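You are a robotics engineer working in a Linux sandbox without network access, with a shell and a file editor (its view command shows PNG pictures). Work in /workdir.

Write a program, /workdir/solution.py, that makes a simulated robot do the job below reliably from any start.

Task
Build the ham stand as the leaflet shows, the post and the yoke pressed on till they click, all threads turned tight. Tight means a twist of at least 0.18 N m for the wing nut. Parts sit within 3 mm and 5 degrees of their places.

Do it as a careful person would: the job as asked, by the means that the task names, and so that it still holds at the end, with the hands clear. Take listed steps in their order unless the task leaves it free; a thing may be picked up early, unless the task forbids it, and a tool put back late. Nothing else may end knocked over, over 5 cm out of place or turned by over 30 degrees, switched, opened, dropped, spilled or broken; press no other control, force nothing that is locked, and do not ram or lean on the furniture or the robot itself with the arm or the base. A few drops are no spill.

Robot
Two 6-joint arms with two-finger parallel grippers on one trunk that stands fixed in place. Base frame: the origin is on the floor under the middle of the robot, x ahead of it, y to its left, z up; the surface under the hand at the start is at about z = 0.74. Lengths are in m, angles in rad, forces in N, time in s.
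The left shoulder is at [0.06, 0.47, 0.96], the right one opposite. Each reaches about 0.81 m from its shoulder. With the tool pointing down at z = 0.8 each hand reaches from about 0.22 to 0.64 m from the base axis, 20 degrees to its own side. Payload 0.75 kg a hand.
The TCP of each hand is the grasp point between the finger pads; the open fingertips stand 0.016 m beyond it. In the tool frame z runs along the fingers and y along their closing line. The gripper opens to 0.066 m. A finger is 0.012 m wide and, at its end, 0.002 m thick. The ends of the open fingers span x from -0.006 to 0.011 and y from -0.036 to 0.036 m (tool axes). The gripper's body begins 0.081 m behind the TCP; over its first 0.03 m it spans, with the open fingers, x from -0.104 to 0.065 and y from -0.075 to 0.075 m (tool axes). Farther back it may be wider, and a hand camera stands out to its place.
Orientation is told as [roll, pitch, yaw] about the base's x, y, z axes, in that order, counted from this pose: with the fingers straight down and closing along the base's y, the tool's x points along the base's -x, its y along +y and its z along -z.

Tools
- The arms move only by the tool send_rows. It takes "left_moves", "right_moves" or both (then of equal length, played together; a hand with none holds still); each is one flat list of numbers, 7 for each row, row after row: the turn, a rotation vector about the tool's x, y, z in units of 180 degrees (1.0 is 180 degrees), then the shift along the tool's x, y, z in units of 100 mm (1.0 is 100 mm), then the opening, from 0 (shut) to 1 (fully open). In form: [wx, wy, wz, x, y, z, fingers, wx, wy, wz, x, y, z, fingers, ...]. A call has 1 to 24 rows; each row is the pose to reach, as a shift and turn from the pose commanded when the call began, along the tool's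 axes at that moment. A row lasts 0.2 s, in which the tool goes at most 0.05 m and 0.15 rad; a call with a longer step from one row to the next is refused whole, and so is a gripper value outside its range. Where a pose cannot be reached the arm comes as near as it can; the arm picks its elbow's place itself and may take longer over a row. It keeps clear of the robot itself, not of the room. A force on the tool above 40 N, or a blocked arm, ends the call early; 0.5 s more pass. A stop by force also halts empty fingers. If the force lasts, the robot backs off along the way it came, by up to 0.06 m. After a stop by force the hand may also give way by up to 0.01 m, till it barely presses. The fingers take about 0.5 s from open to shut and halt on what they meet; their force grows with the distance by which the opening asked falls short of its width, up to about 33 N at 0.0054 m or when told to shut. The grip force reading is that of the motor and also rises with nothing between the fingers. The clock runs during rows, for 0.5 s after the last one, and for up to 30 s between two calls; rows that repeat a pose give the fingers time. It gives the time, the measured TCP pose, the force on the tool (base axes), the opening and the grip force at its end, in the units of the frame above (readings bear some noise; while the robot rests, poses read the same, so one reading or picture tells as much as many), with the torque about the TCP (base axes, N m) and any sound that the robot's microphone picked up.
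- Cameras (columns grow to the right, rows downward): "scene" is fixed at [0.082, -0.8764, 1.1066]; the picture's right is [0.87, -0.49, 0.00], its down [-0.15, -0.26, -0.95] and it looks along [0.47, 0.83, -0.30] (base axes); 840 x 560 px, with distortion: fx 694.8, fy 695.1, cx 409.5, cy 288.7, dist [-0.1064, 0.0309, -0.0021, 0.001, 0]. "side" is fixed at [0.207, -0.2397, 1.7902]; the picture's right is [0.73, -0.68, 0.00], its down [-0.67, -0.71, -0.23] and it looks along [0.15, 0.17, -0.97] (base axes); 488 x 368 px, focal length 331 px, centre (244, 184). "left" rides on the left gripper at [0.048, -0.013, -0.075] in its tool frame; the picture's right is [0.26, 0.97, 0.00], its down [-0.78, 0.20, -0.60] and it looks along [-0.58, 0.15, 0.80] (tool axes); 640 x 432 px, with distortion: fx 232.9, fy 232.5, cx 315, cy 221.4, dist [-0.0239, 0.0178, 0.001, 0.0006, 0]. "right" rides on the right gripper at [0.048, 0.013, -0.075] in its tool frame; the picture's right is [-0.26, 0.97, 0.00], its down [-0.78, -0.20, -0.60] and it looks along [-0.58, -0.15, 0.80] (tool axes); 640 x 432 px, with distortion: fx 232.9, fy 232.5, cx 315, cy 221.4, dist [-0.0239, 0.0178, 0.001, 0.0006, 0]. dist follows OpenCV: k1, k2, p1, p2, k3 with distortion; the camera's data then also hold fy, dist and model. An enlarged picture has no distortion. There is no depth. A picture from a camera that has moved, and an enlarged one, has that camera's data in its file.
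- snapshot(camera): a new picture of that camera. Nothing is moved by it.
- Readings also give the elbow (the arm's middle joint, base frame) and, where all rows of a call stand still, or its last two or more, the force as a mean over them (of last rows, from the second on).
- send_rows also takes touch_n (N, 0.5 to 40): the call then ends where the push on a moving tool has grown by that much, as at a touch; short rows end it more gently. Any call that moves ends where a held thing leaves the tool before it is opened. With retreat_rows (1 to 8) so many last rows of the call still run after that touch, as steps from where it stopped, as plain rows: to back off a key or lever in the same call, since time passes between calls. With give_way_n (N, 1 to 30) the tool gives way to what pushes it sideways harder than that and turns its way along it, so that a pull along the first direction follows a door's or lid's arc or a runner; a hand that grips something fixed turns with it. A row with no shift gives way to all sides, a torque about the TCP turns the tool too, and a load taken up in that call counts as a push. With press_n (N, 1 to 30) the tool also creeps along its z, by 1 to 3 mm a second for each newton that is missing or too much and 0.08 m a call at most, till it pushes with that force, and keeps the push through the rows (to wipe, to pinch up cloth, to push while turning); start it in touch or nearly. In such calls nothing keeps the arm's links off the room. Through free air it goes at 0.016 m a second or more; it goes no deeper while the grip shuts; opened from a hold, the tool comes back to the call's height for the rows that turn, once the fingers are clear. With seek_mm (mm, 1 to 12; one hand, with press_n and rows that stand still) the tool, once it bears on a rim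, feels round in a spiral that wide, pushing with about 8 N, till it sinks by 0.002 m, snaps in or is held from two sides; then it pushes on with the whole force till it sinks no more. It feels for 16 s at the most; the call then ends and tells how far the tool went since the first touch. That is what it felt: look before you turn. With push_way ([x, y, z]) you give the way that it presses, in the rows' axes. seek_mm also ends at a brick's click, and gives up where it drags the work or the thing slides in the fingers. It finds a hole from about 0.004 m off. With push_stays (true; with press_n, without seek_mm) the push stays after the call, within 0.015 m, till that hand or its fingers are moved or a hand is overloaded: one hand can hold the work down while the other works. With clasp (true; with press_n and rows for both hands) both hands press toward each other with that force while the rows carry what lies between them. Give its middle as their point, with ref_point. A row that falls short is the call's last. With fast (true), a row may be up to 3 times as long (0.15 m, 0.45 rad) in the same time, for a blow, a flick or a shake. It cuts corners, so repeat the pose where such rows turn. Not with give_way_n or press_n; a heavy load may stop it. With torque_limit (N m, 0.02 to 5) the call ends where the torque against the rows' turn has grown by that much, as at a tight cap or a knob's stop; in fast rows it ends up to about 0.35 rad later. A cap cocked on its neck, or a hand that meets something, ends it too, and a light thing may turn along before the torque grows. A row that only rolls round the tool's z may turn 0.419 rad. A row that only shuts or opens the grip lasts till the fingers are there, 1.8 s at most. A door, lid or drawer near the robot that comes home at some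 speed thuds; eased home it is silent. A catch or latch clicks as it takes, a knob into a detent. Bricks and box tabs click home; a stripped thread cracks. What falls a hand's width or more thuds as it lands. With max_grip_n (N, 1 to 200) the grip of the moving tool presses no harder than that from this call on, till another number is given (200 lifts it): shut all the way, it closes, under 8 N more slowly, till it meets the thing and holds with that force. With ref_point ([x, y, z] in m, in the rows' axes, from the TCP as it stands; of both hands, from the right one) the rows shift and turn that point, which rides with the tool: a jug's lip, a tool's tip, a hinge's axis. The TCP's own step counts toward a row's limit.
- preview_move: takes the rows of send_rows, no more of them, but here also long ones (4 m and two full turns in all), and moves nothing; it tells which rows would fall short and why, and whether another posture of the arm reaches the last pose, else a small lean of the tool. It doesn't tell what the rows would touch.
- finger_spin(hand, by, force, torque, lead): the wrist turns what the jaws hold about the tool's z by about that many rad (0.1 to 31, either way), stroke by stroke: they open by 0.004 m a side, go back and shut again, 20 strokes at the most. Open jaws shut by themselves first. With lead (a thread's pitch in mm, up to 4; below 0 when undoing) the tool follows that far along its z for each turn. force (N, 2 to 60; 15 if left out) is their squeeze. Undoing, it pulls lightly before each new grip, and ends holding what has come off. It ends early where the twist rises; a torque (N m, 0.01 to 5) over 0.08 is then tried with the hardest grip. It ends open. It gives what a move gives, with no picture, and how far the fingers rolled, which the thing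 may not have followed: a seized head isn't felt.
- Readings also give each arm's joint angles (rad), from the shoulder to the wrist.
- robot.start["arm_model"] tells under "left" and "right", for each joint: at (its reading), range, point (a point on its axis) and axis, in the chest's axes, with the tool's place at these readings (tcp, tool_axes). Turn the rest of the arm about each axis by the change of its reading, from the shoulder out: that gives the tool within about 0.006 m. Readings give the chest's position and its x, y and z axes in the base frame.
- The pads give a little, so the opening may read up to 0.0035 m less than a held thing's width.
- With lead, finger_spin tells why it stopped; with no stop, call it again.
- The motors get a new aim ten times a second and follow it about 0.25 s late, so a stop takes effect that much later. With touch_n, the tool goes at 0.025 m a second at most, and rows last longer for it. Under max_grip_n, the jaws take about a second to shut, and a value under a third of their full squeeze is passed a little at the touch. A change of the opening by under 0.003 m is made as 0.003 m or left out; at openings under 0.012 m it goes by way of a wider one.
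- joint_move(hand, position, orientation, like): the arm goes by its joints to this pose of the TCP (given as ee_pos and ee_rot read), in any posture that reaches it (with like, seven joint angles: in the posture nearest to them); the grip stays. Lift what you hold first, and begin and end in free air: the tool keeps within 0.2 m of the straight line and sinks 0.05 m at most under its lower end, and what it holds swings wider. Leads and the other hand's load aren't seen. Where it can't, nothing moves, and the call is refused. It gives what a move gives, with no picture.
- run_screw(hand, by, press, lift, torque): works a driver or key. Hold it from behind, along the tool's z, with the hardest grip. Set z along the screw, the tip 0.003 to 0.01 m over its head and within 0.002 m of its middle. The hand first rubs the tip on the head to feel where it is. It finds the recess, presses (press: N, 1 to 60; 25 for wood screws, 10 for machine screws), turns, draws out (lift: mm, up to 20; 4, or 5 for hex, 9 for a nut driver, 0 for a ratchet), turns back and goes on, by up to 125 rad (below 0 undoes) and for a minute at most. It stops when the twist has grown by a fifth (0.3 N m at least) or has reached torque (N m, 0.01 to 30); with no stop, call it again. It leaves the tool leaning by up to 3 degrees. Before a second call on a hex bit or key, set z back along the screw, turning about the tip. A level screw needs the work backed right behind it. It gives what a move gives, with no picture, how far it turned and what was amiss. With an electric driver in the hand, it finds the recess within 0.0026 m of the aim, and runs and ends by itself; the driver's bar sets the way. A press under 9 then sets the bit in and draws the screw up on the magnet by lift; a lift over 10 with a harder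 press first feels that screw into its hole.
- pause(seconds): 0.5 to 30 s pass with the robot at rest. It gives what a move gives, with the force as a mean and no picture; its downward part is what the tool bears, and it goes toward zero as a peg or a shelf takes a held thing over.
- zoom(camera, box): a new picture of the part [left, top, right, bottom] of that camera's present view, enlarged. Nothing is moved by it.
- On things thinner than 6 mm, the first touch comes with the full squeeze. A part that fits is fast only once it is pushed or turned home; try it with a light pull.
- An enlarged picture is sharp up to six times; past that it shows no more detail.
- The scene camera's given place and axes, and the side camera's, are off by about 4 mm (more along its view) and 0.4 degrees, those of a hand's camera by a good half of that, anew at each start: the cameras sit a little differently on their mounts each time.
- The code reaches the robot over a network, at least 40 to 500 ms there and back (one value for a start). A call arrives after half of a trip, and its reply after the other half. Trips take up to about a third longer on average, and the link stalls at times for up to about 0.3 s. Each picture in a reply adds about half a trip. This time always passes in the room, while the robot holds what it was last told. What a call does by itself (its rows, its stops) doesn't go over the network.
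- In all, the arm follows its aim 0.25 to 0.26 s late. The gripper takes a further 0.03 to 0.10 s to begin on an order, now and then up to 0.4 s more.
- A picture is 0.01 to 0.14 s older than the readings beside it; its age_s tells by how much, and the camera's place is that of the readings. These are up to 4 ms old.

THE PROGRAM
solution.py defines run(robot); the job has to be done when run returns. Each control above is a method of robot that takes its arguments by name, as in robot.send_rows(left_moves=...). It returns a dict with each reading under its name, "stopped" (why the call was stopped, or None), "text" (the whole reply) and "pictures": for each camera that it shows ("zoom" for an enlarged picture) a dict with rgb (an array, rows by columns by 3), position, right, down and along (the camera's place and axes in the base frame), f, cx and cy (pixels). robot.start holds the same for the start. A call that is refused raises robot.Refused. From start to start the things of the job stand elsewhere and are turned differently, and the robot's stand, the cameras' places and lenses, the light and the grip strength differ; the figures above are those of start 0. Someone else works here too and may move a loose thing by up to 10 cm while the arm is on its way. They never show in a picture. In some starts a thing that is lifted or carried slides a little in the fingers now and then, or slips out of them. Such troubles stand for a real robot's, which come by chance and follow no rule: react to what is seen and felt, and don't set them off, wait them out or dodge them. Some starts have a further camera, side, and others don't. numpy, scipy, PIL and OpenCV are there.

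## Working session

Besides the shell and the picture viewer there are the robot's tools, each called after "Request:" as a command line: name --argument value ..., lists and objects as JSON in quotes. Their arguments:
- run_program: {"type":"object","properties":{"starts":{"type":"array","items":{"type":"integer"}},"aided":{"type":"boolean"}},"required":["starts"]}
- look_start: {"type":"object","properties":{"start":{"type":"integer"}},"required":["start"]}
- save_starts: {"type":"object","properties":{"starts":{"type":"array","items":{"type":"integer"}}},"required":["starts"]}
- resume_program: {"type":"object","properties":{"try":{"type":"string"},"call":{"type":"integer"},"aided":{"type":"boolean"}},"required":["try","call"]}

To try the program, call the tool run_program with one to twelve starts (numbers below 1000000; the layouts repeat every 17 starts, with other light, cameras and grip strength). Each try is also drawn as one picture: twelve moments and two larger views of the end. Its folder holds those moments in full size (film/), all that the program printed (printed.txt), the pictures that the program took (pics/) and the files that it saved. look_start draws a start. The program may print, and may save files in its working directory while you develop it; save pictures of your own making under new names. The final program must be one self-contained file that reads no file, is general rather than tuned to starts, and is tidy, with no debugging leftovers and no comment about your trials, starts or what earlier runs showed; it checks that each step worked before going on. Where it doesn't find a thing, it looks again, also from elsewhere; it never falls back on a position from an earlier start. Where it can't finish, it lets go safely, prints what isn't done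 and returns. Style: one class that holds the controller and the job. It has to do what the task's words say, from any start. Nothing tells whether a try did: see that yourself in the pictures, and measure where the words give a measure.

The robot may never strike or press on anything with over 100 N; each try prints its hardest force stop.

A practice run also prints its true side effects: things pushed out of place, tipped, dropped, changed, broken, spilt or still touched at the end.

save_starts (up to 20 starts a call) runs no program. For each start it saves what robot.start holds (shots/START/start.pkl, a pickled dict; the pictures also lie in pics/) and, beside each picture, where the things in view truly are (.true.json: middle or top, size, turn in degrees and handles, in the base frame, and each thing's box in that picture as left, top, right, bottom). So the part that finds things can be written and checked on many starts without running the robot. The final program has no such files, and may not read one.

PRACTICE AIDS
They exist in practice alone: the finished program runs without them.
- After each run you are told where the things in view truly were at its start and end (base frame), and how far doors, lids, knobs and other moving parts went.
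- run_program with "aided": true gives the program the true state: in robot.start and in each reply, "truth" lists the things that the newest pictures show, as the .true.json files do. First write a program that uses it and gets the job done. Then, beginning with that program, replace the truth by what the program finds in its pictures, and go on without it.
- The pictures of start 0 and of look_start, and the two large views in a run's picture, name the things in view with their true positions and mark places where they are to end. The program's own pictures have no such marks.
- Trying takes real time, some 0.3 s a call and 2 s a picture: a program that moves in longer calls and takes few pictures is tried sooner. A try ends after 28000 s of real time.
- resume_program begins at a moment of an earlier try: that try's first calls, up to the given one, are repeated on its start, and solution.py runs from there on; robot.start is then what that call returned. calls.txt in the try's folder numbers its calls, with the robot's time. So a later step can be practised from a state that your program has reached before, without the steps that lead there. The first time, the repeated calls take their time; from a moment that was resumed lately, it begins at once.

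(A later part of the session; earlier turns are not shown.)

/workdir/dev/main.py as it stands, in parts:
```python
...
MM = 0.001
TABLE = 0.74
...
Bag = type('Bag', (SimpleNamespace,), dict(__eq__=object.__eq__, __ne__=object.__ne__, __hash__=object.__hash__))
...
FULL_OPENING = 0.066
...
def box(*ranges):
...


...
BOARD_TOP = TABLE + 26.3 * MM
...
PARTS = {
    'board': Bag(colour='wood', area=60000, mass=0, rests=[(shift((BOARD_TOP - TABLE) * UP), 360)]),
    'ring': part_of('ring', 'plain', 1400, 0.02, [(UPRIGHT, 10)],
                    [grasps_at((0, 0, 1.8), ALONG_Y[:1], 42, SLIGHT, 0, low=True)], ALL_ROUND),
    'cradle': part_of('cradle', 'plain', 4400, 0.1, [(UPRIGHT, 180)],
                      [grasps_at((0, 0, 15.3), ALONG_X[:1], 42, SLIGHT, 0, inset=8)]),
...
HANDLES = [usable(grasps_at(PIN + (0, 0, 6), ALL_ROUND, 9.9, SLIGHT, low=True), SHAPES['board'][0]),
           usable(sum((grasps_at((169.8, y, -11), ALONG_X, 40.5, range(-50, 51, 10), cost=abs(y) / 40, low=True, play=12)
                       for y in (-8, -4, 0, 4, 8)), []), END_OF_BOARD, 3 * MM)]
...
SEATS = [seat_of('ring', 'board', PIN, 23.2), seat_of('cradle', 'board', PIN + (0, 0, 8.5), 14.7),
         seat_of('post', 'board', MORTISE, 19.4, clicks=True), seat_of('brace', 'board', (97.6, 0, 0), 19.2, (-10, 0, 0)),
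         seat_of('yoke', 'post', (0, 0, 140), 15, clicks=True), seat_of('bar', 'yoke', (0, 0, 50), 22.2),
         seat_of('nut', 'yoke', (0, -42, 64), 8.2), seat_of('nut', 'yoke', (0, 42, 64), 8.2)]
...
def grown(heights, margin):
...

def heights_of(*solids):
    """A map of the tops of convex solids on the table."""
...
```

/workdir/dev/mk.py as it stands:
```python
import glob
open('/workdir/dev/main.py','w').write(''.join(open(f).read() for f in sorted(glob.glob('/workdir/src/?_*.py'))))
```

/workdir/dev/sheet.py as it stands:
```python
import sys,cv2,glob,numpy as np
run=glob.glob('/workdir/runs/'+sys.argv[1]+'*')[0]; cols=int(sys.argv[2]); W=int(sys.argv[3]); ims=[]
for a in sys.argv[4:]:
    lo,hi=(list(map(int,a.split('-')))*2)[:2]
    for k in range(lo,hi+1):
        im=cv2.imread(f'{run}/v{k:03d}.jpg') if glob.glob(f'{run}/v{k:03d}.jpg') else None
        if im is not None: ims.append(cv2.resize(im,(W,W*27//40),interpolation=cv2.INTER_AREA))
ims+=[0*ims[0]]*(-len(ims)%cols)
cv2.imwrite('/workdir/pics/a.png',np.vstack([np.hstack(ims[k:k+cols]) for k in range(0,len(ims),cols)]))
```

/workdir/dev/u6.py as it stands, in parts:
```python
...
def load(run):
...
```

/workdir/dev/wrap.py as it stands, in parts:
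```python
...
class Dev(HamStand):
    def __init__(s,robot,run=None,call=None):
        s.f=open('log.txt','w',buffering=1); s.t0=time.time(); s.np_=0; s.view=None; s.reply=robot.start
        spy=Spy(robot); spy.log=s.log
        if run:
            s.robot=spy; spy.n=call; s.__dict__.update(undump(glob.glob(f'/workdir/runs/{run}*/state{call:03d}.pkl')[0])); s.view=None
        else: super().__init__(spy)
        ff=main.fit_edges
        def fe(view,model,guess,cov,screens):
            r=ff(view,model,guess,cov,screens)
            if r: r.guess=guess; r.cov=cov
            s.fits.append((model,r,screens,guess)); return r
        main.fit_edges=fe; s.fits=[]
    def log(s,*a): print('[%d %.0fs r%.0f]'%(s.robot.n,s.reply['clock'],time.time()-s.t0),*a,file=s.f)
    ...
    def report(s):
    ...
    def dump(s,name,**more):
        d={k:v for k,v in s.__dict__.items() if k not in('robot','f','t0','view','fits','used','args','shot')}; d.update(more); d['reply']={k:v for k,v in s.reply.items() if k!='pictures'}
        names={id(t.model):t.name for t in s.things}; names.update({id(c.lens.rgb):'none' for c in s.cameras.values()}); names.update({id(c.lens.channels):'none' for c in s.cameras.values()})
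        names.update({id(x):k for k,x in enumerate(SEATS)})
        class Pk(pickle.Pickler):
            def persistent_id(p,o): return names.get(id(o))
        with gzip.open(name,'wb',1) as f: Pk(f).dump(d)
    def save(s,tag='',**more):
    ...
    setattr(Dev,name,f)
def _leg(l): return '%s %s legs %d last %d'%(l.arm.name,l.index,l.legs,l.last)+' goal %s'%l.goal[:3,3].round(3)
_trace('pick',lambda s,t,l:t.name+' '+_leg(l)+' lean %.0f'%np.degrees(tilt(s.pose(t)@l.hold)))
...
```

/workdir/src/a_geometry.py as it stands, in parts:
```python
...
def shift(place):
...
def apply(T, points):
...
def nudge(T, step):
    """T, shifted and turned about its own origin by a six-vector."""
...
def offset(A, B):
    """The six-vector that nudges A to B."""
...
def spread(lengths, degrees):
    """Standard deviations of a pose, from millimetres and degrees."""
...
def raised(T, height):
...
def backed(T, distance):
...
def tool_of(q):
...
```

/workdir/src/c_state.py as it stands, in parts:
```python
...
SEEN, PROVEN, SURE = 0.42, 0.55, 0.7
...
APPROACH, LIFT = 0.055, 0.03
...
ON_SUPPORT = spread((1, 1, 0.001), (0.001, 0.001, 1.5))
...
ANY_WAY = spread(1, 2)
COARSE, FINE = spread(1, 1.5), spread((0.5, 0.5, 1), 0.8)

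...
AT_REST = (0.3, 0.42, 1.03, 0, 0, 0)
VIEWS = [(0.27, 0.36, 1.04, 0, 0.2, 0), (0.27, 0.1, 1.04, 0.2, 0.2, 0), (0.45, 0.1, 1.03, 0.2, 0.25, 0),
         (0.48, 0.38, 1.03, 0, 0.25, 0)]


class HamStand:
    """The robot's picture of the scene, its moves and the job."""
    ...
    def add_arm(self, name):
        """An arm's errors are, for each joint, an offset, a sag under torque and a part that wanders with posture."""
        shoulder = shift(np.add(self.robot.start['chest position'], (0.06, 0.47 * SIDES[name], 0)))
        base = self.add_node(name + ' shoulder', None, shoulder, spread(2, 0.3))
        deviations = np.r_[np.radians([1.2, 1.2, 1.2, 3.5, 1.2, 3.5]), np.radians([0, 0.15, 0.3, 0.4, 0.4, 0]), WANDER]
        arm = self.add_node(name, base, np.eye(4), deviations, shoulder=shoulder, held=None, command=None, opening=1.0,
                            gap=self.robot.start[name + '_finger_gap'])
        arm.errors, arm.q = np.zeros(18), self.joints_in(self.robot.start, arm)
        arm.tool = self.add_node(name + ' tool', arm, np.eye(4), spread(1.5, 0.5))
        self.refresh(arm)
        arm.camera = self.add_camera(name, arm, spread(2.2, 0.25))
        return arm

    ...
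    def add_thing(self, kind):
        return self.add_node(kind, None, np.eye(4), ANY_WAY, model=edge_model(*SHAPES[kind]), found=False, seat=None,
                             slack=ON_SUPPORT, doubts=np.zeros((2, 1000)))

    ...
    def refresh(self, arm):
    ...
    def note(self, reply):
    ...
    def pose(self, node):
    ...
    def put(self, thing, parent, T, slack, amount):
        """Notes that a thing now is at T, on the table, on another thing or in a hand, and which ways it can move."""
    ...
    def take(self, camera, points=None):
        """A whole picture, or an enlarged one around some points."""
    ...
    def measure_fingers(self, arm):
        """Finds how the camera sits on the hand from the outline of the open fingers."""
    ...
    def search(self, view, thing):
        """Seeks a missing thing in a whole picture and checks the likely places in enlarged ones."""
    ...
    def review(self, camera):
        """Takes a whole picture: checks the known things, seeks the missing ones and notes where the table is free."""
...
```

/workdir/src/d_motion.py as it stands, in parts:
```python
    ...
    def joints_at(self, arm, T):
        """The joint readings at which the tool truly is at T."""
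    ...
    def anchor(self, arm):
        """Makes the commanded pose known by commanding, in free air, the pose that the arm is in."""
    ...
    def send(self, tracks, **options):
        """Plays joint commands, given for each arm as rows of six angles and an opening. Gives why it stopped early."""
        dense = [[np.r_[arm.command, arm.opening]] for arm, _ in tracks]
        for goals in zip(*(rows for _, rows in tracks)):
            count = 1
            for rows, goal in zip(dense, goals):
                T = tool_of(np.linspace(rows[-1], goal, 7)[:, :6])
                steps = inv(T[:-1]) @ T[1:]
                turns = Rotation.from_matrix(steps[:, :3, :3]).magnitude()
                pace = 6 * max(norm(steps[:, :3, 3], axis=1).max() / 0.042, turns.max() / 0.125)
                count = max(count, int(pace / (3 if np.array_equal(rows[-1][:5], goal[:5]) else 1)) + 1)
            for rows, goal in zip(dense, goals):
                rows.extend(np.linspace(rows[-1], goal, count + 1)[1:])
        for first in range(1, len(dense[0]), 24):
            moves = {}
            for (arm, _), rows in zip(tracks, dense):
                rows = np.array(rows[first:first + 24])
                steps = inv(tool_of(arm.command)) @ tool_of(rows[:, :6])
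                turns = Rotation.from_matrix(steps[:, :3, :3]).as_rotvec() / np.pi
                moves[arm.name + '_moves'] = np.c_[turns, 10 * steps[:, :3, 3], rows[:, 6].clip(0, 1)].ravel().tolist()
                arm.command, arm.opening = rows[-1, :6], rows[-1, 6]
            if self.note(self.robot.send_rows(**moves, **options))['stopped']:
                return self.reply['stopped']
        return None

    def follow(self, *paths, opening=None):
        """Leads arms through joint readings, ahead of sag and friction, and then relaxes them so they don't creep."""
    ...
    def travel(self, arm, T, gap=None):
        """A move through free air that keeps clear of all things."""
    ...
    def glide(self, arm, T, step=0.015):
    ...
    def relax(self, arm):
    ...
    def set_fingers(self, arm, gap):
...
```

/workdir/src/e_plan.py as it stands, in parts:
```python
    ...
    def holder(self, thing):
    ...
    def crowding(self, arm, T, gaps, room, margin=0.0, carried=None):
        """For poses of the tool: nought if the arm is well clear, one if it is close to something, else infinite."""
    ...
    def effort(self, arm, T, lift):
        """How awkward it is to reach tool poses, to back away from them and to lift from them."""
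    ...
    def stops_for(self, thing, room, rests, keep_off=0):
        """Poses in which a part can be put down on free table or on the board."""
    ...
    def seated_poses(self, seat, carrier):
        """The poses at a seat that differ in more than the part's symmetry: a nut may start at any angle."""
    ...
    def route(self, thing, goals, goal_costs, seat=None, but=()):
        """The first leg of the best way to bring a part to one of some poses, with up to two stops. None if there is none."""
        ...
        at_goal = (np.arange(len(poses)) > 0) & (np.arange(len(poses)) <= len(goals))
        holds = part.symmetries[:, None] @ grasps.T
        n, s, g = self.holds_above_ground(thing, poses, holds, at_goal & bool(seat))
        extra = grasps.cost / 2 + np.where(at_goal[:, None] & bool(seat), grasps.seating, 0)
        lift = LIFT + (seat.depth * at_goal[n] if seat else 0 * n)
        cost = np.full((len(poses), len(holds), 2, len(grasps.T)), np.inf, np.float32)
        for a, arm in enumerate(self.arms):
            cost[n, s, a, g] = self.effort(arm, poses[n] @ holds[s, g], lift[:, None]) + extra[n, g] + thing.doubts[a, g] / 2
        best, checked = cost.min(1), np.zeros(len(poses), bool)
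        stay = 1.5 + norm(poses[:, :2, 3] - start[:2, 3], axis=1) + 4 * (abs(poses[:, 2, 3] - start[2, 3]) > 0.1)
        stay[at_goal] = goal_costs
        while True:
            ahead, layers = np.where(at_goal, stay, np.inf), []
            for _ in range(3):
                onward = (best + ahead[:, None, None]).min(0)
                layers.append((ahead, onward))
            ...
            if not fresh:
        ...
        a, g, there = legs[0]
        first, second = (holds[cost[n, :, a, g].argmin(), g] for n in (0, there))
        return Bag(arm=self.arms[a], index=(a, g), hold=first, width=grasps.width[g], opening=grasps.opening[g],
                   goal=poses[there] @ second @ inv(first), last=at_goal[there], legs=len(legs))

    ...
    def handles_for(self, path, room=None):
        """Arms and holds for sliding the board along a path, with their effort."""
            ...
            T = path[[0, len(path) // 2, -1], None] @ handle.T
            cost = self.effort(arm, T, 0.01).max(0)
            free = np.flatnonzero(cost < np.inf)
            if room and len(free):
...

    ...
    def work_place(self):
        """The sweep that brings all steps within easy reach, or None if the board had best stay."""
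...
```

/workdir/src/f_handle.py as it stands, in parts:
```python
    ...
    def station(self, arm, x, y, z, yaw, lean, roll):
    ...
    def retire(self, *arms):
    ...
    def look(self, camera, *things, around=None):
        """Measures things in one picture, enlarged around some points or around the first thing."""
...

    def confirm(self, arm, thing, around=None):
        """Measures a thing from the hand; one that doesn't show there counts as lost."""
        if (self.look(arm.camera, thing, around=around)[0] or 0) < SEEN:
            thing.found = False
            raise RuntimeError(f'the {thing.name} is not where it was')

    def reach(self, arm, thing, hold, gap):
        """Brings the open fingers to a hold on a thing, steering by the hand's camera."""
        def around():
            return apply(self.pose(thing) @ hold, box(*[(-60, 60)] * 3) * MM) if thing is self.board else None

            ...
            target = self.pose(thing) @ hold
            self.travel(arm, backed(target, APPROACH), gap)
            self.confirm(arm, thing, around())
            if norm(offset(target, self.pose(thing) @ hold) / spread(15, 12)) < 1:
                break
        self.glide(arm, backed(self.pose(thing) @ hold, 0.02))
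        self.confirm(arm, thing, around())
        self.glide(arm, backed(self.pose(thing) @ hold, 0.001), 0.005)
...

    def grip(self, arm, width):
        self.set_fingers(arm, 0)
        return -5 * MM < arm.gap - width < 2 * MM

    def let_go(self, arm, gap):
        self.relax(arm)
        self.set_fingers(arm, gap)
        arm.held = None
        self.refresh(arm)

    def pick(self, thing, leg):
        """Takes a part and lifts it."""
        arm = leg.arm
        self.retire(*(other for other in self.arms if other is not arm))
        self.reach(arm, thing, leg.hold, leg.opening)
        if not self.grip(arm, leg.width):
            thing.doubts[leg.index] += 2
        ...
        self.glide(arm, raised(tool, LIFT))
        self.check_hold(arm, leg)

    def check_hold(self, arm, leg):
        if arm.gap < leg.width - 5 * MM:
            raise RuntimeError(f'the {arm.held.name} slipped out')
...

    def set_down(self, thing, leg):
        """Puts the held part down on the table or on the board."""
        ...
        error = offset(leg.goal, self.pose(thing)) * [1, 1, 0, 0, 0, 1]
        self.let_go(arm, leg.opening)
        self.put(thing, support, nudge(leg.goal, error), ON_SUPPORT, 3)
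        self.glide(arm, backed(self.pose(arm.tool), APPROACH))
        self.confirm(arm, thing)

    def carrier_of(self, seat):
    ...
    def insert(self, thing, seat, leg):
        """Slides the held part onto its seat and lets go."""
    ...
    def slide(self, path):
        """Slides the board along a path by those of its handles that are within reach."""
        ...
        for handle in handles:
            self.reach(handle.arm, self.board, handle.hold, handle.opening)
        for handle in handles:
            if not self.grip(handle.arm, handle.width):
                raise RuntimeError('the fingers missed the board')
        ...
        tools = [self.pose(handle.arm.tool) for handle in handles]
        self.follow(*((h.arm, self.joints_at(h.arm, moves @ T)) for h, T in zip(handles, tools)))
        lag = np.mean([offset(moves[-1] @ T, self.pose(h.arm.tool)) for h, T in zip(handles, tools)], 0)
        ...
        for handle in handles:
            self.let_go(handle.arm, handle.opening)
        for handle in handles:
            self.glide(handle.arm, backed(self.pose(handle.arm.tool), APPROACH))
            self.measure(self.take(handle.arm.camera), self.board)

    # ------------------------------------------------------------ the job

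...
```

Request:
run_program --starts '[5]'

```text
start 5: the program ran to its end; ended at 94 s after 58 calls; force stops 0; side effects: none; picture: runs/016_start5/film.png
truly, at the start (base frame, m): ham stand board middle [0.56, 0.042, 0.764], turned -85.0 degrees; glide ring middle [0.528, 0.321, 0.744], turned -22.0 degrees; swivel cradle middle [0.395, 0.358, 0.76], turned 127.0 degrees; wooden brace middle [0.354, 0.044, 0.749], turned -117.0 degrees; clamp bar middle [0.386, -0.29, 0.747], turned -69.0 degrees; wooden post middle [0.355, -0.132, 0.754], turned -86.0 degrees; hoof yoke middle [0.589, -0.273, 0.756], turned -103.0 degrees; wing nut middle [0.336, 0.26, 0.751], turned 162.0 degrees; wing nut middle [0.535, 0.406, 0.751], turned -141.0 degrees; sealing ring middle [0.375, -0.44, 0.76], turned 90.0 degrees; star disc middle [0.46, -0.44, 0.761], turned 90.0 degrees; disc board middle [0.46, -0.44, 0.749], turned -90.0 degrees
truly, at the end (base frame, m): ham stand board middle [0.56, 0.042, 0.764], turned -85.0 degrees; glide ring middle [0.528, 0.321, 0.744], turned -22.0 degrees; swivel cradle middle [0.395, 0.358, 0.76], turned 127.0 degrees; wooden brace middle [0.313, -0.032, 0.749], turned -118.0 degrees; clamp bar middle [0.386, -0.29, 0.747], turned -69.0 degrees; wooden post middle [0.482, -0.298, 0.754], turned -85.0 degrees; hoof yoke middle [0.589, -0.273, 0.756], turned -103.0 degrees; wing nut middle [0.336, 0.26, 0.751], turned 162.0 degrees; wing nut middle [0.535, 0.406, 0.751], turned -141.0 degrees; sealing ring middle [0.375, -0.44, 0.76], turned 90.0 degrees; star disc middle [0.46, -0.44, 0.761], turned 90.0 degrees; handle knob middle [0.365, -0.57, 0.749], turned 90.0 degrees; disc board middle [0.46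, -0.44, 0.749], turned -90.0 degrees; ribbon disc middle [0.545, -0.44, 0.761], turned 90.0 degrees; cross handle middle [0.37, -0.685, 0.747], turned -84.0 degrees; churro press foot middle [0.495, -0.64, 0.758], turned 90.0 degrees
Traceback (most recent call last):
  File "solution.py", line 7, in run
    while s.bring_board_near(): s.save('slid')
          ~~~~~~~~~~~~~~~~~~^^
  File "/workdir/dev/main.py", line 1418, in bring_board_near
    self.park(thing, sweep.area | stage.area)
    ~~~~~~~~~^^^^^^^^^^^^^^^^^^^^^^^^^^^^^^^^
  File "/workdir/dev/main.py", line 1406, in park
    self.pick(thing, leg)
    ~~~~~~~~~^^^^^^^^^^^^
  File "/workdir/dev/wrap.py", line 104, in f
    s.log('>',name,fmt(s,*a,**k)); s.dump('state%03d.pkl'%s.robot.n,args=a); return getattr(HamStand,name)(s,*a,**k)
                                                                                    ~~~~~~~~~~~~~~~~~~~~~~^^^^^^^^^^
  File "/workdir/dev/main.py", line 1262, in pick
    self.reach(arm, thing, leg.hold, leg.opening)
    ~~~~~~~~~~^^^^^^^^^^^^^^^^^^^^^^^^^^^^^^^^^^^
  File "/workdir/dev/main.py", line 1236, in reach
    self.confirm(arm, thing, around())
    ~~~~~~~~~~~~^^^^^^^^^^^^^^^^^^^^^^
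  File "/workdir/dev/main.py", line 1226, in confirm
    raise RuntimeError(f'the {thing.name} is not where it was')
RuntimeError: the brace is not where it was
```

```bash
cd /workdir; python3 - <<'E'
p='src/f_handle.py'; s=open(p).read()
a=s.index("    # ------------------------------------------------------------ the job")
s=s[:a].rstrip()+"\n"
s=s.replace('''    def confirm(self, arm, thing, around=None):
        """Measures a thing from the hand; one that doesn't show there counts as lost."""
        if (self.look(arm.camera, thing, around=around)[0] or 0) < SEEN:
''','''    def confirm(self, arm, thing, around=None, least=SEEN):
        """Measures a thing from the hand; one that doesn't show there counts as lost."""
        if (self.look(arm.camera, thing, around=around)[0] or 0) < least:
''')
s=s.replace('''    def reach(self, arm, thing, hold, gap):
        """Brings the open fingers to a hold on a thing, steering by the hand's camera."""
''','''    def reach(self, thing, leg):
        """Brings the open fingers to a hold on a thing, steering by the hand's camera."""
        arm, hold = leg.arm, leg.hold
        least, thing.sought = SEEN if thing.sought else SURE, False

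''')
s=s.replace('''            self.travel(arm, backed(target, APPROACH), gap)
            self.confirm(arm, thing, around())
''','''            self.travel(arm, backed(target, APPROACH), leg.opening)
            self.confirm(arm, thing, around(), least)
''')
s=s.replace('''        self.glide(arm, backed(self.pose(thing) @ hold, 0.02))
''','''        arm.leg = leg
        self.glide(arm, backed(self.pose(thing) @ hold, 0.02))
''')
s=s.replace('''    def grip(self, arm, width):
        self.set_fingers(arm, 0)
        return -5 * MM < arm.gap - width < 2 * MM

    def let_go(self, arm, gap):
        self.relax(arm)
        self.set_fingers(arm, gap)
        arm.held = None
        self.refresh(arm)
''','''    def grip(self, arm):
        self.set_fingers(arm, 0)
        return -5 * MM < arm.gap - arm.leg.width < 2 * MM

    def let_go(self, arm):
        self.relax(arm)
        self.set_fingers(arm, arm.leg.opening)
        arm.held = None
        self.refresh(arm)

    def back_off(self, arm):
        arm.leg = None
        self.glide(arm, backed(self.pose(arm.tool), APPROACH))
''')
s=s.replace('''        self.retire(*(other for other in self.arms if other is not arm))
        self.reach(arm, thing, leg.hold, leg.opening)
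        if not self.grip(arm, leg.width):''','''        if arm.held is thing:
            return
        self.retire(*(other for other in self.arms if other is not arm))
        self.reach(thing, leg)
        if not self.grip(arm):''')
s=s.replace("self.check_hold(arm, leg)","self.check_hold(arm)").replace("def check_hold(self, arm, leg):\n        if arm.gap < leg.width","def check_hold(self, arm):\n        if arm.gap < arm.leg.width")
s=s.replace("self.let_go(arm, leg.opening)","self.let_go(arm)").replace("        self.glide(arm, backed(self.pose(arm.tool), APPROACH))\n        self.confirm","        self.back_off(arm)\n        self.confirm").replace("        self.glide(arm, backed(self.pose(arm.tool), APPROACH))\n        self.look","        self.back_off(arm)\n        self.look")
s=s.replace("self.reach(handle.arm, self.board, handle.hold, handle.opening)","self.reach(self.board, handle)").replace("self.grip(handle.arm, handle.width)","self.grip(handle.arm)").replace("self.let_go(handle.arm, handle.opening)","self.let_go(handle.arm)").replace("self.glide(handle.arm, backed(self.pose(handle.arm.tool), APPROACH))","self.back_off(handle.arm)")
open(p,'w').write(s)
p='src/c_state.py'; s=open(p).read()
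s=s.replace("held=None, command=None, opening=1.0,\n                            gap=","held=None, leg=None, command=None,\n                            opening=1.0, gap=")
s=s.replace("slack=ON_SUPPORT, doubts=","sought=False, slack=ON_SUPPORT, doubts=")
open(p,'w').write(s)
p='src/d_motion.py'; s=open(p).read()
s=s.replace('''            if self.note(self.robot.send_rows(**moves, **options))['stopped']:
                return self.reply['stopped']
''','''            if self.note(self.robot.send_rows(**moves, **options))['stopped']:
                for arm, _ in tracks:
                    arm.command = None
                return self.reply['stopped']
''')
open(p,'w').write(s)
p='src/e_plan.py'; s=open(p).read()
s=s.replace('''        best, checked = cost.min(1), np.zeros(len(poses), bool)
''','''        checked, holder = np.zeros(len(poses), bool), self.holder(thing)
        if holder:
            cost[0], checked[0] = np.inf, True
            cost[(0, holder.leg.symmetry, *holder.leg.index)] = 0
        best = cost.min(1)
''')
s=s.replace('''        first, second = (holds[cost[n, :, a, g].argmin(), g] for n in (0, there))
        return Bag(arm=self.arms[a], index=(a, g), hold=first, width=grasps.width[g], opening=grasps.opening[g],
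                   goal=poses[there] @ second @ inv(first), last=at_goal[there], legs=len(legs))''','''        first, second = (cost[n, :, a, g].argmin() for n in (0, there))
        return Bag(arm=self.arms[a], index=(a, g), symmetry=first, hold=holds[first, g], width=grasps.width[g],
                   opening=grasps.opening[g], goal=poses[there] @ holds[second, g] @ inv(holds[first, g]),
                   last=at_goal[there], legs=len(legs))''')
open(p,'w').write(s)
p='dev/wrap.py'; s=open(p).read()
s=s.replace("'%s %s legs %d last %d'%(l.arm.name,l.index,l.legs,l.last)","'%s g%d legs %d last %d'%(l.arm.name,l.index[1],l.legs,l.last)")
s=s.replace("s.view=None\n        else:","s.view=None\n            for t in s.things: t.__dict__.setdefault('sought',False)\n            for a in s.arms: a.__dict__.setdefault('leg',None)\n        else:")
s+='''
def _recover(s,trouble):
    s.log('TROUBLE',trouble); traceback.print_exc(limit=-3,file=s.f); s.dump('state%03d.pkl'%s.robot.n,args=()); HamStand.recover(s,trouble)
Dev.recover=_recover
'''
open(p,'w').write(s)
E
cat > src/g_job.py <<'E'

    # ------------------------------------------------------------ the job

    def survey(self):
        """Looks the table over with both hands."""
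        for arm in self.arms:
            self.anchor(arm)
        self.follow(*((arm, [self.joints_at(arm, self.station(arm, *AT_REST))]) for arm in self.arms))
        self.search(self.take(self.cameras['scene']), self.board)
        for arm in self.arms:
            for view in VIEWS:
                self.follow((arm, [self.joints_at(arm, self.station(arm, *view))]))
                if view is VIEWS[0]:
                    self.measure_fingers(arm)
                self.review(arm.camera)
            self.retire(arm)
        self.review(self.cameras['scene'])

    def find(self, thing):
        """Looks for a lost thing from one place after another, beginning near where it was."""
        last, thing.sought = self.pose(thing)[:2, 3], True
        views = [(arm, self.station(arm, *view)) for arm in self.arms if not arm.held for view in VIEWS + MORE_VIEWS]
        for arm, T in sorted(views, key=lambda view: norm(apply(view[1], (-0.03, 0, 0.28))[:2] - last)):
            if self.crowding(arm, T[None], FULL_OPENING, self.room())[0] < np.inf:
                self.retire(*(other for other in self.arms if other is not arm and not other.held))
                self.travel(arm, T, FULL_OPENING)
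                self.review(arm.camera)
                if thing.found:
                    return
        self.review(self.cameras['scene'])
        if not thing.found:
            raise RuntimeError(f'the {thing.name} is nowhere to be seen')

    def park(self, thing, area):
        """Moves a part off an area of the table, and off the places on the board where hands have to work."""
        board, room = self.pose(self.board), self.room(thing)
        ends = [apply(board, box(span, (-90, 90), (0,)) * MM) for span in ((-135, -55), (150, 200))]
        goals = self.stops_for(thing, room, PARTS[thing.name].rests, [grown(area, 0.01), heights_of(*ends) > TABLE + MM])
        costs = 3 * norm((goals - self.pose(thing))[:, :2, 3], axis=1) + (goals[:, 2, 3] > BOARD_TOP - 0.002)
        leg = self.route(thing, goals, costs)
        if not leg:
            raise RuntimeError(f'the {thing.name} cannot be moved out of the way')
        self.pick(thing, leg)
        self.set_down(thing, leg)

    def bring_board_near(self):
        """Takes one step towards having the board within easy reach. Tells whether any was needed."""
        sweep = stage = self.work_place()
        if not sweep:
            return False
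        pin, wall = (handle.cost < np.inf for handle in self.handles_for(sweep.path))
        if not (pin and wall):
            stage = self.sweep(sweep.path[0] @ shift((0.06 if pin else -0.06, 0, 0)), self.room())
        for thing in [arm.held for arm in self.arms if arm.held and arm.held not in stage.in_way] + stage.in_way:
            self.park(thing, sweep.area | stage.area)
        self.slide(stage.path)
        return True

    def mount(self, seat):
        """Takes one leg of a part's way to its seat."""
        loose = [thing for thing in self.things if thing.name == seat.kind and not thing.seat]
        thing = max(loose, key=lambda thing: bool(self.holder(thing)))
        goals = self.seated_poses(seat, self.pose(self.carrier_of(seat)))
        leg = self.route(thing, goals, 0, seat)
        if not leg:
            raise RuntimeError(f'there is no way to bring the {thing.name} to its place')
        self.pick(thing, leg)
        if leg.last:
            self.insert(thing, seat, leg)
            thing.seat = seat
        else:
            self.set_down(thing, leg)

    def recover(self, trouble):
        """Gets the hands back into free air after a mishap."""
        print('Trying again, as', trouble)
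        for arm in self.arms:
            if arm.command is None:
                self.anchor(arm)
            if arm.held and arm.gap < arm.leg.width - 5 * MM:
                self.put(arm.held, None, self.pose(arm.held), ON_SUPPORT, 1)
                arm.held.found, arm.held = False, None
            if arm.held:
                self.glide(arm, raised(self.pose(arm.tool), LIFT))
            elif arm.leg:
                self.let_go(arm)
                self.back_off(arm)

    def open_seats(self):
        return [seat for seat in SEATS if not any(thing.seat is seat for thing in self.things)]

    def step(self):
        missing = [thing for thing in self.things if not thing.found]
        if missing:
            self.find(missing[0])
        elif len(self.open_seats()) < len(SEATS) or not self.bring_board_near():
            self.mount(self.open_seats()[0])

    def work(self, until=0, patience=3):
        trouble = None
        while len(self.open_seats()) > until and patience:
            try:
                if trouble:
                    self.recover(trouble)
                trouble = None
                self.step()
            except RuntimeError as error:
                trouble, patience = error, patience - 1
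                self.error = error
E
python3 - <<'E'
p='/workdir/src/c_state.py'; s=open(p).read()
s=s.replace("(0.48, 0.38, 1.03, 0, 0.25, 0)]","(0.48, 0.38, 1.03, 0, 0.25, 0)]\nMORE_VIEWS = [(0.27, 0.23, 1.06, 0, 0.3, 0), (0.38, 0.22, 1.06, 0, 0.2, 0), (0.28, 0.0, 1.04, 0.4, 0.3, 0),\n              (0.5, 0.24, 1.05, 0, 0.35, 0), (0.36, 0.5, 1.05, 0, 0.2, 0), (0.52, 0.46, 1.02, 1.3, 0.3, 0)]")
open(p,'w').write(s)
p='/workdir/dev/wrap.py'; s=open(p).read()
s=s.replace("traceback.print_exc(limit=-3,file=s.f);","s.log('   at',[(x.name,x.lineno) for x in traceback.extract_tb(trouble.__traceback__) if 'main' in x.filename]);").replace("'args','shot')","'args','shot','error')")
open(p,'w').write(s)
E
python3 dev/mk.py; ls runs/016_start5/state*
cat > solution.py <<'E'
import sys; sys.path.insert(0,'/workdir/dev')
from wrap import *
def run(robot):
    s=Dev(robot,'016_start5',54)
    try: s.work(5); print(getattr(s,'error',''))
    except Exception: traceback.print_exc(file=sys.stdout)
    s.report(); s.save()
E
```

```text
runs/016_start5/state037.pkl
runs/016_start5/state046.pkl
runs/016_start5/state055.pkl
```

```bash
cd /workdir; sed -i "s/'016_start5',54/'016_start5',55/" solution.py; grep -E " > |SAVED" runs/016_start5/log.txt
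```

```text
[37 49s r74] SAVED survey
[37 49s r78] > pick post right (np.int64(1), np.int64(60)) legs 1 last 1 goal [ 0.47 -0.23  0.75] lean 10
[46 69s r102] > set_down post
[55 84s r124] > pick brace left (np.int64(0), np.int64(5)) legs 1 last 1 goal [0.29 0.13 0.75] lean 0
```

Request:
resume_program --try "016_start5" --call 55

```text
start 5: the program ran to its end; ended at 198 s after 57 calls; force stops 0; side effects: none; picture: runs/017_start5/film.png
truly, at the start (base frame, m): ham stand board middle [0.56, 0.042, 0.764], turned -85.0 degrees; glide ring middle [0.528, 0.321, 0.744], turned -22.0 degrees; swivel cradle middle [0.395, 0.358, 0.76], turned 127.0 degrees; wooden brace middle [0.354, 0.044, 0.749], turned -117.0 degrees; clamp bar middle [0.386, -0.29, 0.747], turned -69.0 degrees; wooden post middle [0.355, -0.132, 0.754], turned -86.0 degrees; hoof yoke middle [0.589, -0.273, 0.756], turned -103.0 degrees; wing nut middle [0.336, 0.26, 0.751], turned 162.0 degrees; wing nut middle [0.535, 0.406, 0.751], turned -141.0 degrees; sealing ring middle [0.375, -0.44, 0.76], turned 90.0 degrees; star disc middle [0.46, -0.44, 0.761], turned 90.0 degrees; disc board middle [0.46, -0.44, 0.749], turned -90.0 degrees
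truly, at the end (base frame, m): ham stand board middle [0.462, 0.022, 0.764], turned -98.0 degrees; glide ring middle [0.528, 0.321, 0.744], turned -22.0 degrees; swivel cradle middle [0.395, 0.358, 0.76], turned 127.0 degrees; wooden brace middle [0.302, 0.1, 0.749], turned -160.0 degrees; clamp bar middle [0.386, -0.29, 0.747], turned -69.0 degrees; wooden post middle [0.482, -0.298, 0.754], turned -85.0 degrees; hoof yoke middle [0.589, -0.273, 0.756], turned -103.0 degrees; wing nut middle [0.336, 0.26, 0.751], turned 162.0 degrees; wing nut middle [0.535, 0.406, 0.751], turned -141.0 degrees; sealing ring middle [0.375, -0.44, 0.76], turned 90.0 degrees; leaflet middle [0.796, -0.042, 0.873], turned -93.0 degrees; star disc middle [0.46, -0.44, 0.761], turned 90.0 degrees; handle knob middle [0.365, -0.57, 0.749], turned 90.0 degrees; disc board middle [0.46, -0.44, 0.749], turned -90.0 degrees; ribbon disc middle [0.545, -0.44, 0.761], turned 90.0 degrees; cross handle middle [0.37, -0.685, 0.747], turned -84.0 degrees
Trying again, as the brace is not where it was
Trying again, as a move was stopped: stopped in row 18 (left hand): the held thing left the tool; the commanded pose is now the measured one
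the board is not where it was
```

```bash
cd /workdir; cat > dev/lg.sh <<'E'
#!/bin/bash
# usage: lg.sh run from to [regex to drop]
awk -v a=$2 -v b=$3 '{n=substr($1,2)+0} n>=a && n<=b' /workdir/runs/$1*/log.txt | grep -vE "] thing |] arm |blobs|guess|${4:-zzzz}" | sed -E 's/ r[0-9]+\]/]/; s/ +/ /g; s/\[ /[/g; s/-0\. /0 /g; s/np\.float64//g' | cut -c1-${5:-170}
E
chmod +x dev/lg.sh; dev/lg.sh 017 0 999 | awk '!/ v[0-9]+ .*m2 [0-4] $/'; cat runs/017*/calls.txt | tail -3
```

```text
[55 84s] > pick brace left g5 legs 1 last 1 goal [0.29 0.13 0.75] lean 0
[56 93s] follow right miss [-1. -0.4 0. -0.9 0. -0.9] mm [0. -0.4 0.1] F [1.4, 0.5, 1.0]
[57 97s] follow left miss [-4.6 6.6 -6.4 -0.9 4.7 2. ] mm [-1.9 -1.6 -1.6] F [-3.1, 4.6, -1.1]
[58 97s] v58 left brace 0.01 0.00 n 336 d [0.1 -0.2 0.1 0 0 0 ] REJ 
[58 97s] TROUBLE the brace is not where it was
[58 97s] at [('work', 1503), ('step', 1493), ('bring_board_near', 1452), ('park', 1440), ('pick', 1281), ('reach', 1248), ('confirm', 1235)]
[59 101s] follow left miss [-0.4 -4.6 4.2 -2.2 1.1 1.6] mm [-1.2 1.1 0.5] F [-0.7, 1.0, -0.7]
[61 101s] > pick brace left g5 legs 1 last 1 goal [0.29 0.13 0.75] lean 0
[62 109s] follow left miss [2.7 13.1 -26.3 -0.7 10.8 0.5] mm [2.9 -2.9 0.3] F [3.5, -9.2, -0.6]
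[64 112s] follow left miss [0.9 1.5 -1.8 0.9 -1.6 1.6] mm [0.9 -0.3 -0.3] F [3.0, -5.3, -1.7]
[66 115s] follow left miss [1.2 1.9 0.8 -2.9 0.5 -1.3] mm [-0.2 0.7 -1.2] F [1.7, -3.2, -1.6]
[67 115s] trim [0.2 -0.7 0.3 -0.1 -0.2 -0.2] -> ok
[68 116s] set_fingers left ask 0.0 gap 54.9 F 22.8
[69 119s] follow left miss [0.1 -2. 5.3 2.1 -4.4 -0.1] mm [0.2 0.6 -0.4] F [3.7, -6.2, -1.8]
[70 119s] > set_down brace
[71 122s] follow left miss [1.1 2.1 -1.4 -1.1 -0.5 -0.8] mm [0.4 -0.1 -0.5] F [1.6, -1.1, -1.6]
[74 125s] follow left miss [0.6 0.6 7.8 3.3 -6.4 -1. ] mm [-0.6 2.1 -1.9] F [-2.4, 2.6, -1.3]
[75 127s] follow left miss [0.5 -8.5 -1.5 3.2 1. -0.9] mm [1.7 -1.4 3.9] F [-2.1, 3.1, 3.9]
[77 130s] set_fingers left ask 66.0 gap 65.9 F 0.1
[78 132s] follow left miss [1. 5.9 -6.3 -1.1 1.4 -0.4] mm [1. -1. -1.] F [3.7, -7.3, -1.4]
[79 132s] > slide [0.57 -0.1 0.77] -> [0.38 -0.12 0.77]
[80 137s] follow left miss [1.8 6. -3.1 1. 0.6 2.9] mm [1.1 0.4 -0.5] F [0.0, 0.2, -1.1]
[81 141s] follow left miss [-1. -4. -1.4 2.3 7.8 5.3] mm [-0.6 0.3 2.6] F [-8.2, 6.5, 0.1]
[83 143s] follow left miss [0.7 3.3 -6.9 0.2 7.2 0.6] mm [0.3 0.4 0.1] F [-4.3, 1.7, -1.2]
[85 146s] follow left miss [0.9 3.4 -10.4 -0.8 2.9 1. ] mm [1.7 -0.7 1.1] F [1.6, -0.6, -0.6]
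[87 148s] follow left miss [0. 0. 3.3 0. 3.1 -0.2] mm [-1.2 0.9 -1.1] F [-5.3, 4.5, -0.8]
[87 148s] trim [-1.3 1. -1.8 0.2 0.1 0 ] -> [1.2 -1. 1.1 -0.3 -0.4 0 ] [0. 0. 9. 0. 3. 0.]
[89 151s] follow left miss [0. 0. -4.5 -0.2 -3.9 0.1] mm [1.6 -1.3 1.5] F [6.4, -4.9, -1.1]
[89 151s] trim [1. -0.8 0.9 -0.2 -0.4 0 ] -> [-1.6 1.3 -1.5 0.3 0.3 0. ] [0. 0. -7. 0. -7. 0.]
[90 155s] follow right miss [3.3 -2.1 5.3 -2.9 3.9 6.3] mm [-2.3 0 -0.6] F [-4.5, -2.8, -1.2]
[92 158s] follow right miss [-0.6 2.2 -1.4 3.7 -2.4 -2. ] mm [0.2 0.5 -0.9] F [6.4, 4.7, -1.1]
[94 160s] follow right miss [-1. -2.8 4.2 -1.1 1.4 -1. ] mm [-0.3 -1.3 0.3] F [-5.3, -4.2, -0.1]
[96 162s] follow right miss [0. 0. -1.2 1. -3.2 -2.1] mm [0.6 0.8 0.5] F [5.5, 3.8, -1.9]
[96 162s] trim [1.1 1.2 -0.6 0.2 -0.2 0. ] -> [-0.6 -0.7 -0.6 -0.4 0.4 -0.2] [0. 0. 3. 0. -18. 0.]
[97 162s] trim [-0.2 -0.3 -0.1 -0.3 0.3 -0.2] -> ok
[98 164s] set_fingers left ask 0.0 gap 9.7 F 23.5
[99 166s] set_fingers right ask 0.0 gap 40.5 F 22.4
[100 166s] !! send_rows stopped in row 18 (left hand): the held thing left the tool; the commanded pose is now the measured one None clock: 170.3 left_ee_pos: [0.4624, 0.
[100 170s] TROUBLE a move was stopped: stopped in row 18 (left hand): the held thing left the tool; the commanded pose is now the measured one
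[100 170s] at [('work', 1503), ('step', 1493), ('bring_board_near', 1453), ('slide', 1390), ('follow', 933)]
[103 174s] set_fingers left ask 31.9 gap 32.0 F 0.1
[104 176s] follow left miss [-0.4 -1. 0.1 0.7 -7.5 -2.1] mm [1. -1.2 0.8] F [5.4, -6.9, 0.2]
[107 180s] set_fingers right ask 52.5 gap 52.6 F 0.0
[108 182s] follow right miss [-0.3 -0.3 -3.1 -2. 0.3 0.8] mm [1.1 0.6 1.1] F [1.3, 0.0, -0.8]
[108 182s] > slide [0.57 -0.1 0.77] -> [0.38 -0.12 0.77]
[109 189s] follow left miss [5.5 0.1 -3.2 -2. 4.6 7.2] mm [0. 0.9 0.9] F [0.2, 0.6, -2.2]
[110 193s] follow right miss [1.3 0.5 -2.1 0.2 3. 0.4] mm [-0.2 0.3 0.5] F [-0.3, 0.1, -0.9]
[111 197s] follow left miss [-2. 7. -13.9 1.9 10.7 4.4] mm [0.1 -1.1 0.1] F [-5.3, 2.5, -0.2]
[112 197s] v112 left board 0.03 0.14 n 178 d [-0.2 -0.1 -0.1 0. 0. 0 ] REJ 
[112 197s] SAVED 
110 192.9 s send_rows
111 197.2 s send_rows
112 197.3 s zoom
```

```bash
cd /workdir; grep -A0 "!!" runs/017*/log.txt | cut -c1-500; cd dev; python3 - <<'E'
from u6 import *
for m in load('017'):
    if 98<=m['n']<=102: print(m['n'],m['arm'],m['F'],m['M'],tool_of(m['q'])[:3,3].round(3),tool_of(m['q0'])[:3,3].round(3),len(m['rows']))
E
cd ..; python3 dev/sheet.py 017 4 400 63 65 67 70 72 73 79 82 84 86 88 91 93 95 97 112
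```

```text
[100 166s r116]   !! send_rows stopped in row 18 (left hand): the held thing left the tool; the commanded pose is now the measured one None clock: 170.3 left_ee_pos: [0.4624, 0.113, 0.7953] left_ee_rot: [-0.031, -0.183, -0.089] left_force: [2.4, -3.2, 1.2] left_ft_torque: [0.06, 0.14, 0.02] left_finger_gap: 0.0 left_grip_force: 17.3 left_joint angles: [0.759, 0.737, 0.0, 1.36, -0.113, 0.885, 0.73] left_elbow: [0.238, 0.3008, 1.1421] rig
98 left [1.0, -1.5, 0.2] [0.14, -0.07, -0.01] [ 0.49 -0.34 -0.17] [ 0.49 -0.34 -0.17] 3
99 right [-1.4, -0.2, 0.4] [0.1, -0.13, 0.03] [ 0.52  0.34 -0.18] [ 0.52  0.34 -0.18] 3
100 left [2.4, -3.2, 1.2] [0.06, 0.14, 0.02] [ 0.4  -0.36 -0.17] [ 0.49 -0.34 -0.17] 27
100 right [-4.1, -4.7, -0.3] [0.22, -0.21, 0.05] [ 0.37  0.33 -0.19] [ 0.52  0.34 -0.18] 27
102 left [-0.8, 2.0, 0.3] [0.04, 0.12, 0.03] [ 0.4  -0.36 -0.17] [ 0.4  -0.36 -0.17] 2
```

View /workdir/pics/a.png

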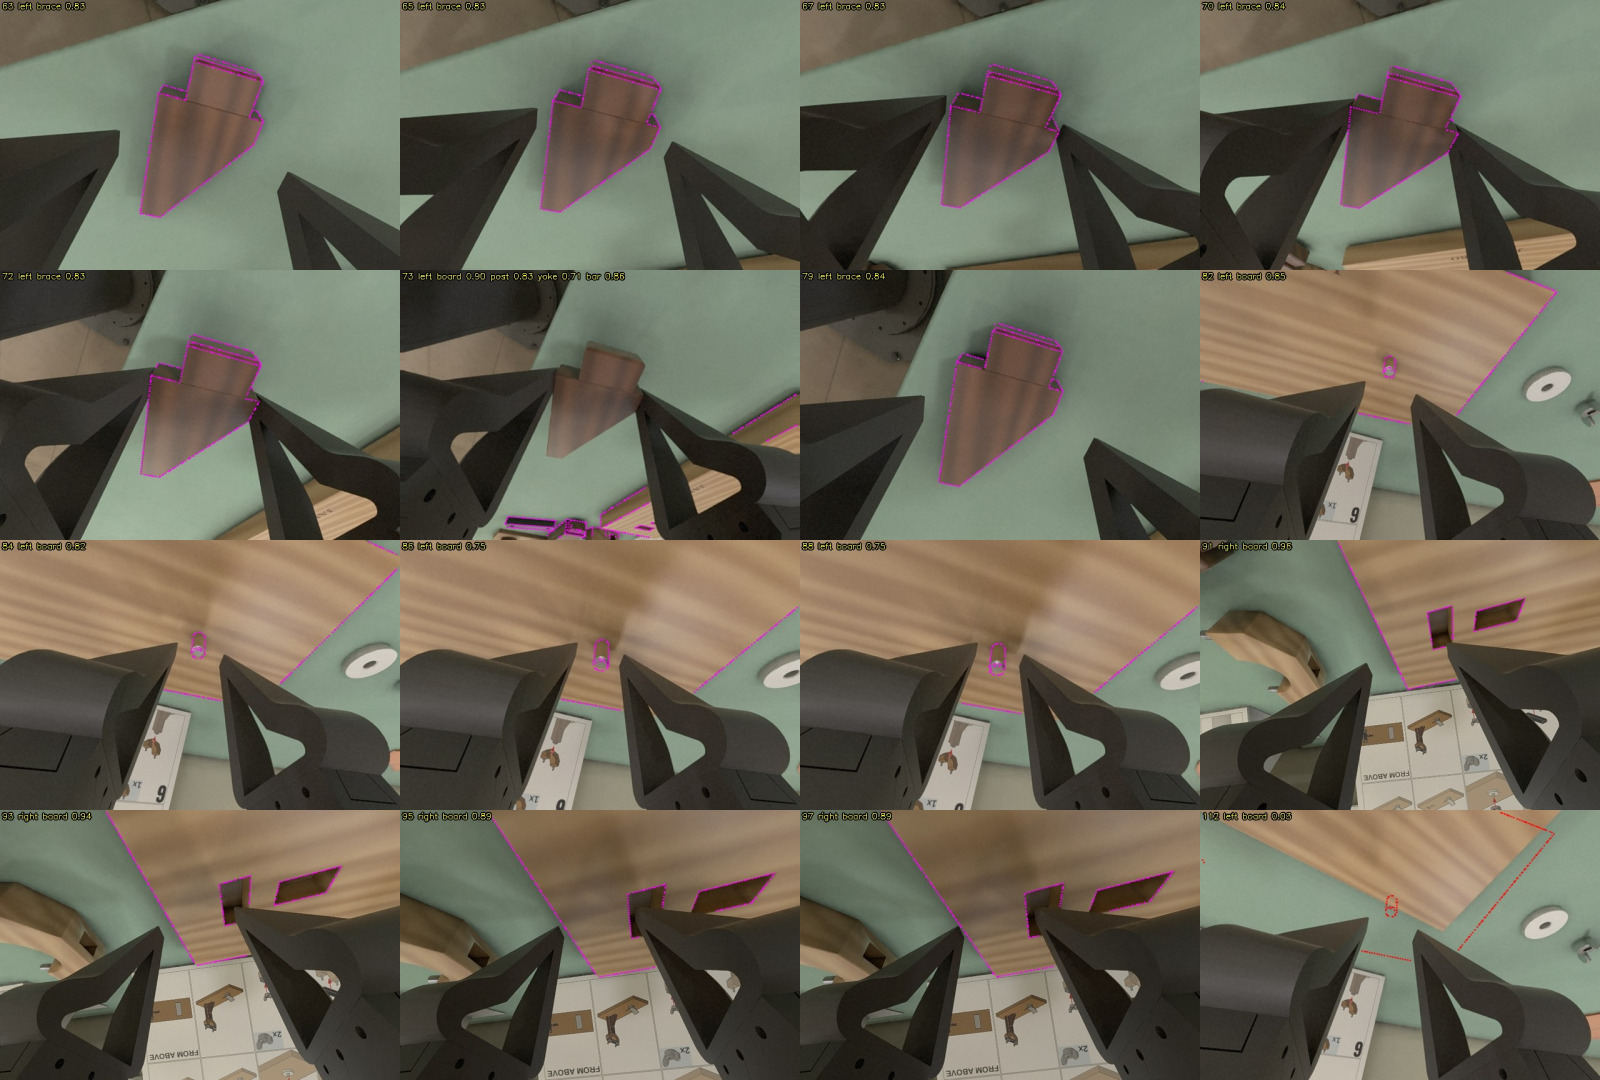

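```bash
cd /workdir; python3 - <<'E'
p='src/f_handle.py'; s=open(p).read()
a=s.index("        self.follow(*((h.arm")
s=s[:a]+'''        try:
            self.follow(*((handle.arm, self.joints_at(handle.arm, moves @ T)) for handle, T in zip(handles, tools)))
        finally:
            handle, T = max(zip(handles, tools), key=lambda pair: pair[0].arm.gap)
            moved = self.pose(handle.arm.tool) @ inv(T) @ start
            self.put(self.board, None, nudge(start, offset(start, moved) * [1, 1, 0, 0, 0, 1]), ON_SUPPORT, 4)
        for handle in handles:
            self.let_go(handle.arm)
        for handle in handles:
            self.back_off(handle.arm)
            self.confirm(handle.arm, self.board)
'''
open(p,'w').write(s)
p='src/e_plan.py'; s=open(p).read()
s=s.replace('''            cost = self.effort(arm, T, 0.01).max(0)
''','''            pull = (T[-1] - T[0])[:, :3, 3]
            across = (pull * T[0, :, :3, X]).sum(1) ** 2 / ((pull ** 2).sum(1) + 1e-4)
            cost = self.effort(arm, T, 0.01).max(0) + handle.cost + across * (handle is HANDLES[0])
''')
open(p,'w').write(s)
p='src/g_job.py'; s=open(p).read()
s=s.replace('''        views = [(arm, self.station''','''        if thing is self.board:
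            self.retire(*self.arms)
            if self.search(self.take(self.cameras['scene']), thing):
                return
        views = [(arm, self.station''')
open(p,'w').write(s)
p='src/c_state.py'; s=open(p).read()
s=s.replace("COARSE, FINE = spread(1, 1.5)","COARSE, FINE = spread((1.5, 1.5, 1), 2)")
open(p,'w').write(s)
E
python3 dev/mk.py; sed -i "s/'016_start5',55/'017_start5',79/" solution.py
```

```text
(no output)
```

Request:
resume_program --try "017_start5" --call 79

```text
start 5: the program ran to its end; ended at 311 s after 110 calls; force stops 0; side effects: none; picture: runs/018_start5/film.png
truly, at the start (base frame, m): ham stand board middle [0.56, 0.042, 0.764], turned -85.0 degrees; glide ring middle [0.528, 0.321, 0.744], turned -22.0 degrees; swivel cradle middle [0.395, 0.358, 0.76], turned 127.0 degrees; wooden brace middle [0.354, 0.044, 0.749], turned -117.0 degrees; clamp bar middle [0.386, -0.29, 0.747], turned -69.0 degrees; wooden post middle [0.355, -0.132, 0.754], turned -86.0 degrees; hoof yoke middle [0.589, -0.273, 0.756], turned -103.0 degrees; wing nut middle [0.336, 0.26, 0.751], turned 162.0 degrees; wing nut middle [0.535, 0.406, 0.751], turned -141.0 degrees; sealing ring middle [0.375, -0.44, 0.76], turned 90.0 degrees; star disc middle [0.46, -0.44, 0.761], turned 90.0 degrees; disc board middle [0.46, -0.44, 0.749], turned -90.0 degrees
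truly, at the end (base frame, m): ham stand board middle [0.409, 0.02, 0.764], turned -101.0 degrees; glide ring middle [0.427, 0.108, 0.772], turned -123.0 degrees; swivel cradle middle [0.427, 0.108, 0.797], turned -101.0 degrees; wooden brace middle [0.302, 0.1, 0.749], turned -160.0 degrees; clamp bar middle [0.386, -0.29, 0.747], turned -69.0 degrees; wooden post middle [0.383, -0.118, 0.836], turned 79.0 degrees; hoof yoke middle [0.589, -0.273, 0.756], turned -103.0 degrees; wing nut middle [0.336, 0.26, 0.751], turned 162.0 degrees; wing nut middle [0.535, 0.406, 0.751], turned -141.0 degrees; sealing ring middle [0.375, -0.44, 0.76], turned 90.0 degrees; star disc middle [0.46, -0.44, 0.761], turned 90.0 degrees; disc board middle [0.46, -0.44, 0.749], turned -90.0 degrees; folded blue t-shirt middle [0.4, 0.575, 0.771], turned -89.0 degrees; handle knob middle [0.365, -0.57, 0.749], turned 90.0 degrees; leaflet middle [0.796, -0.042, 0.873], turned -93.0 degrees
```

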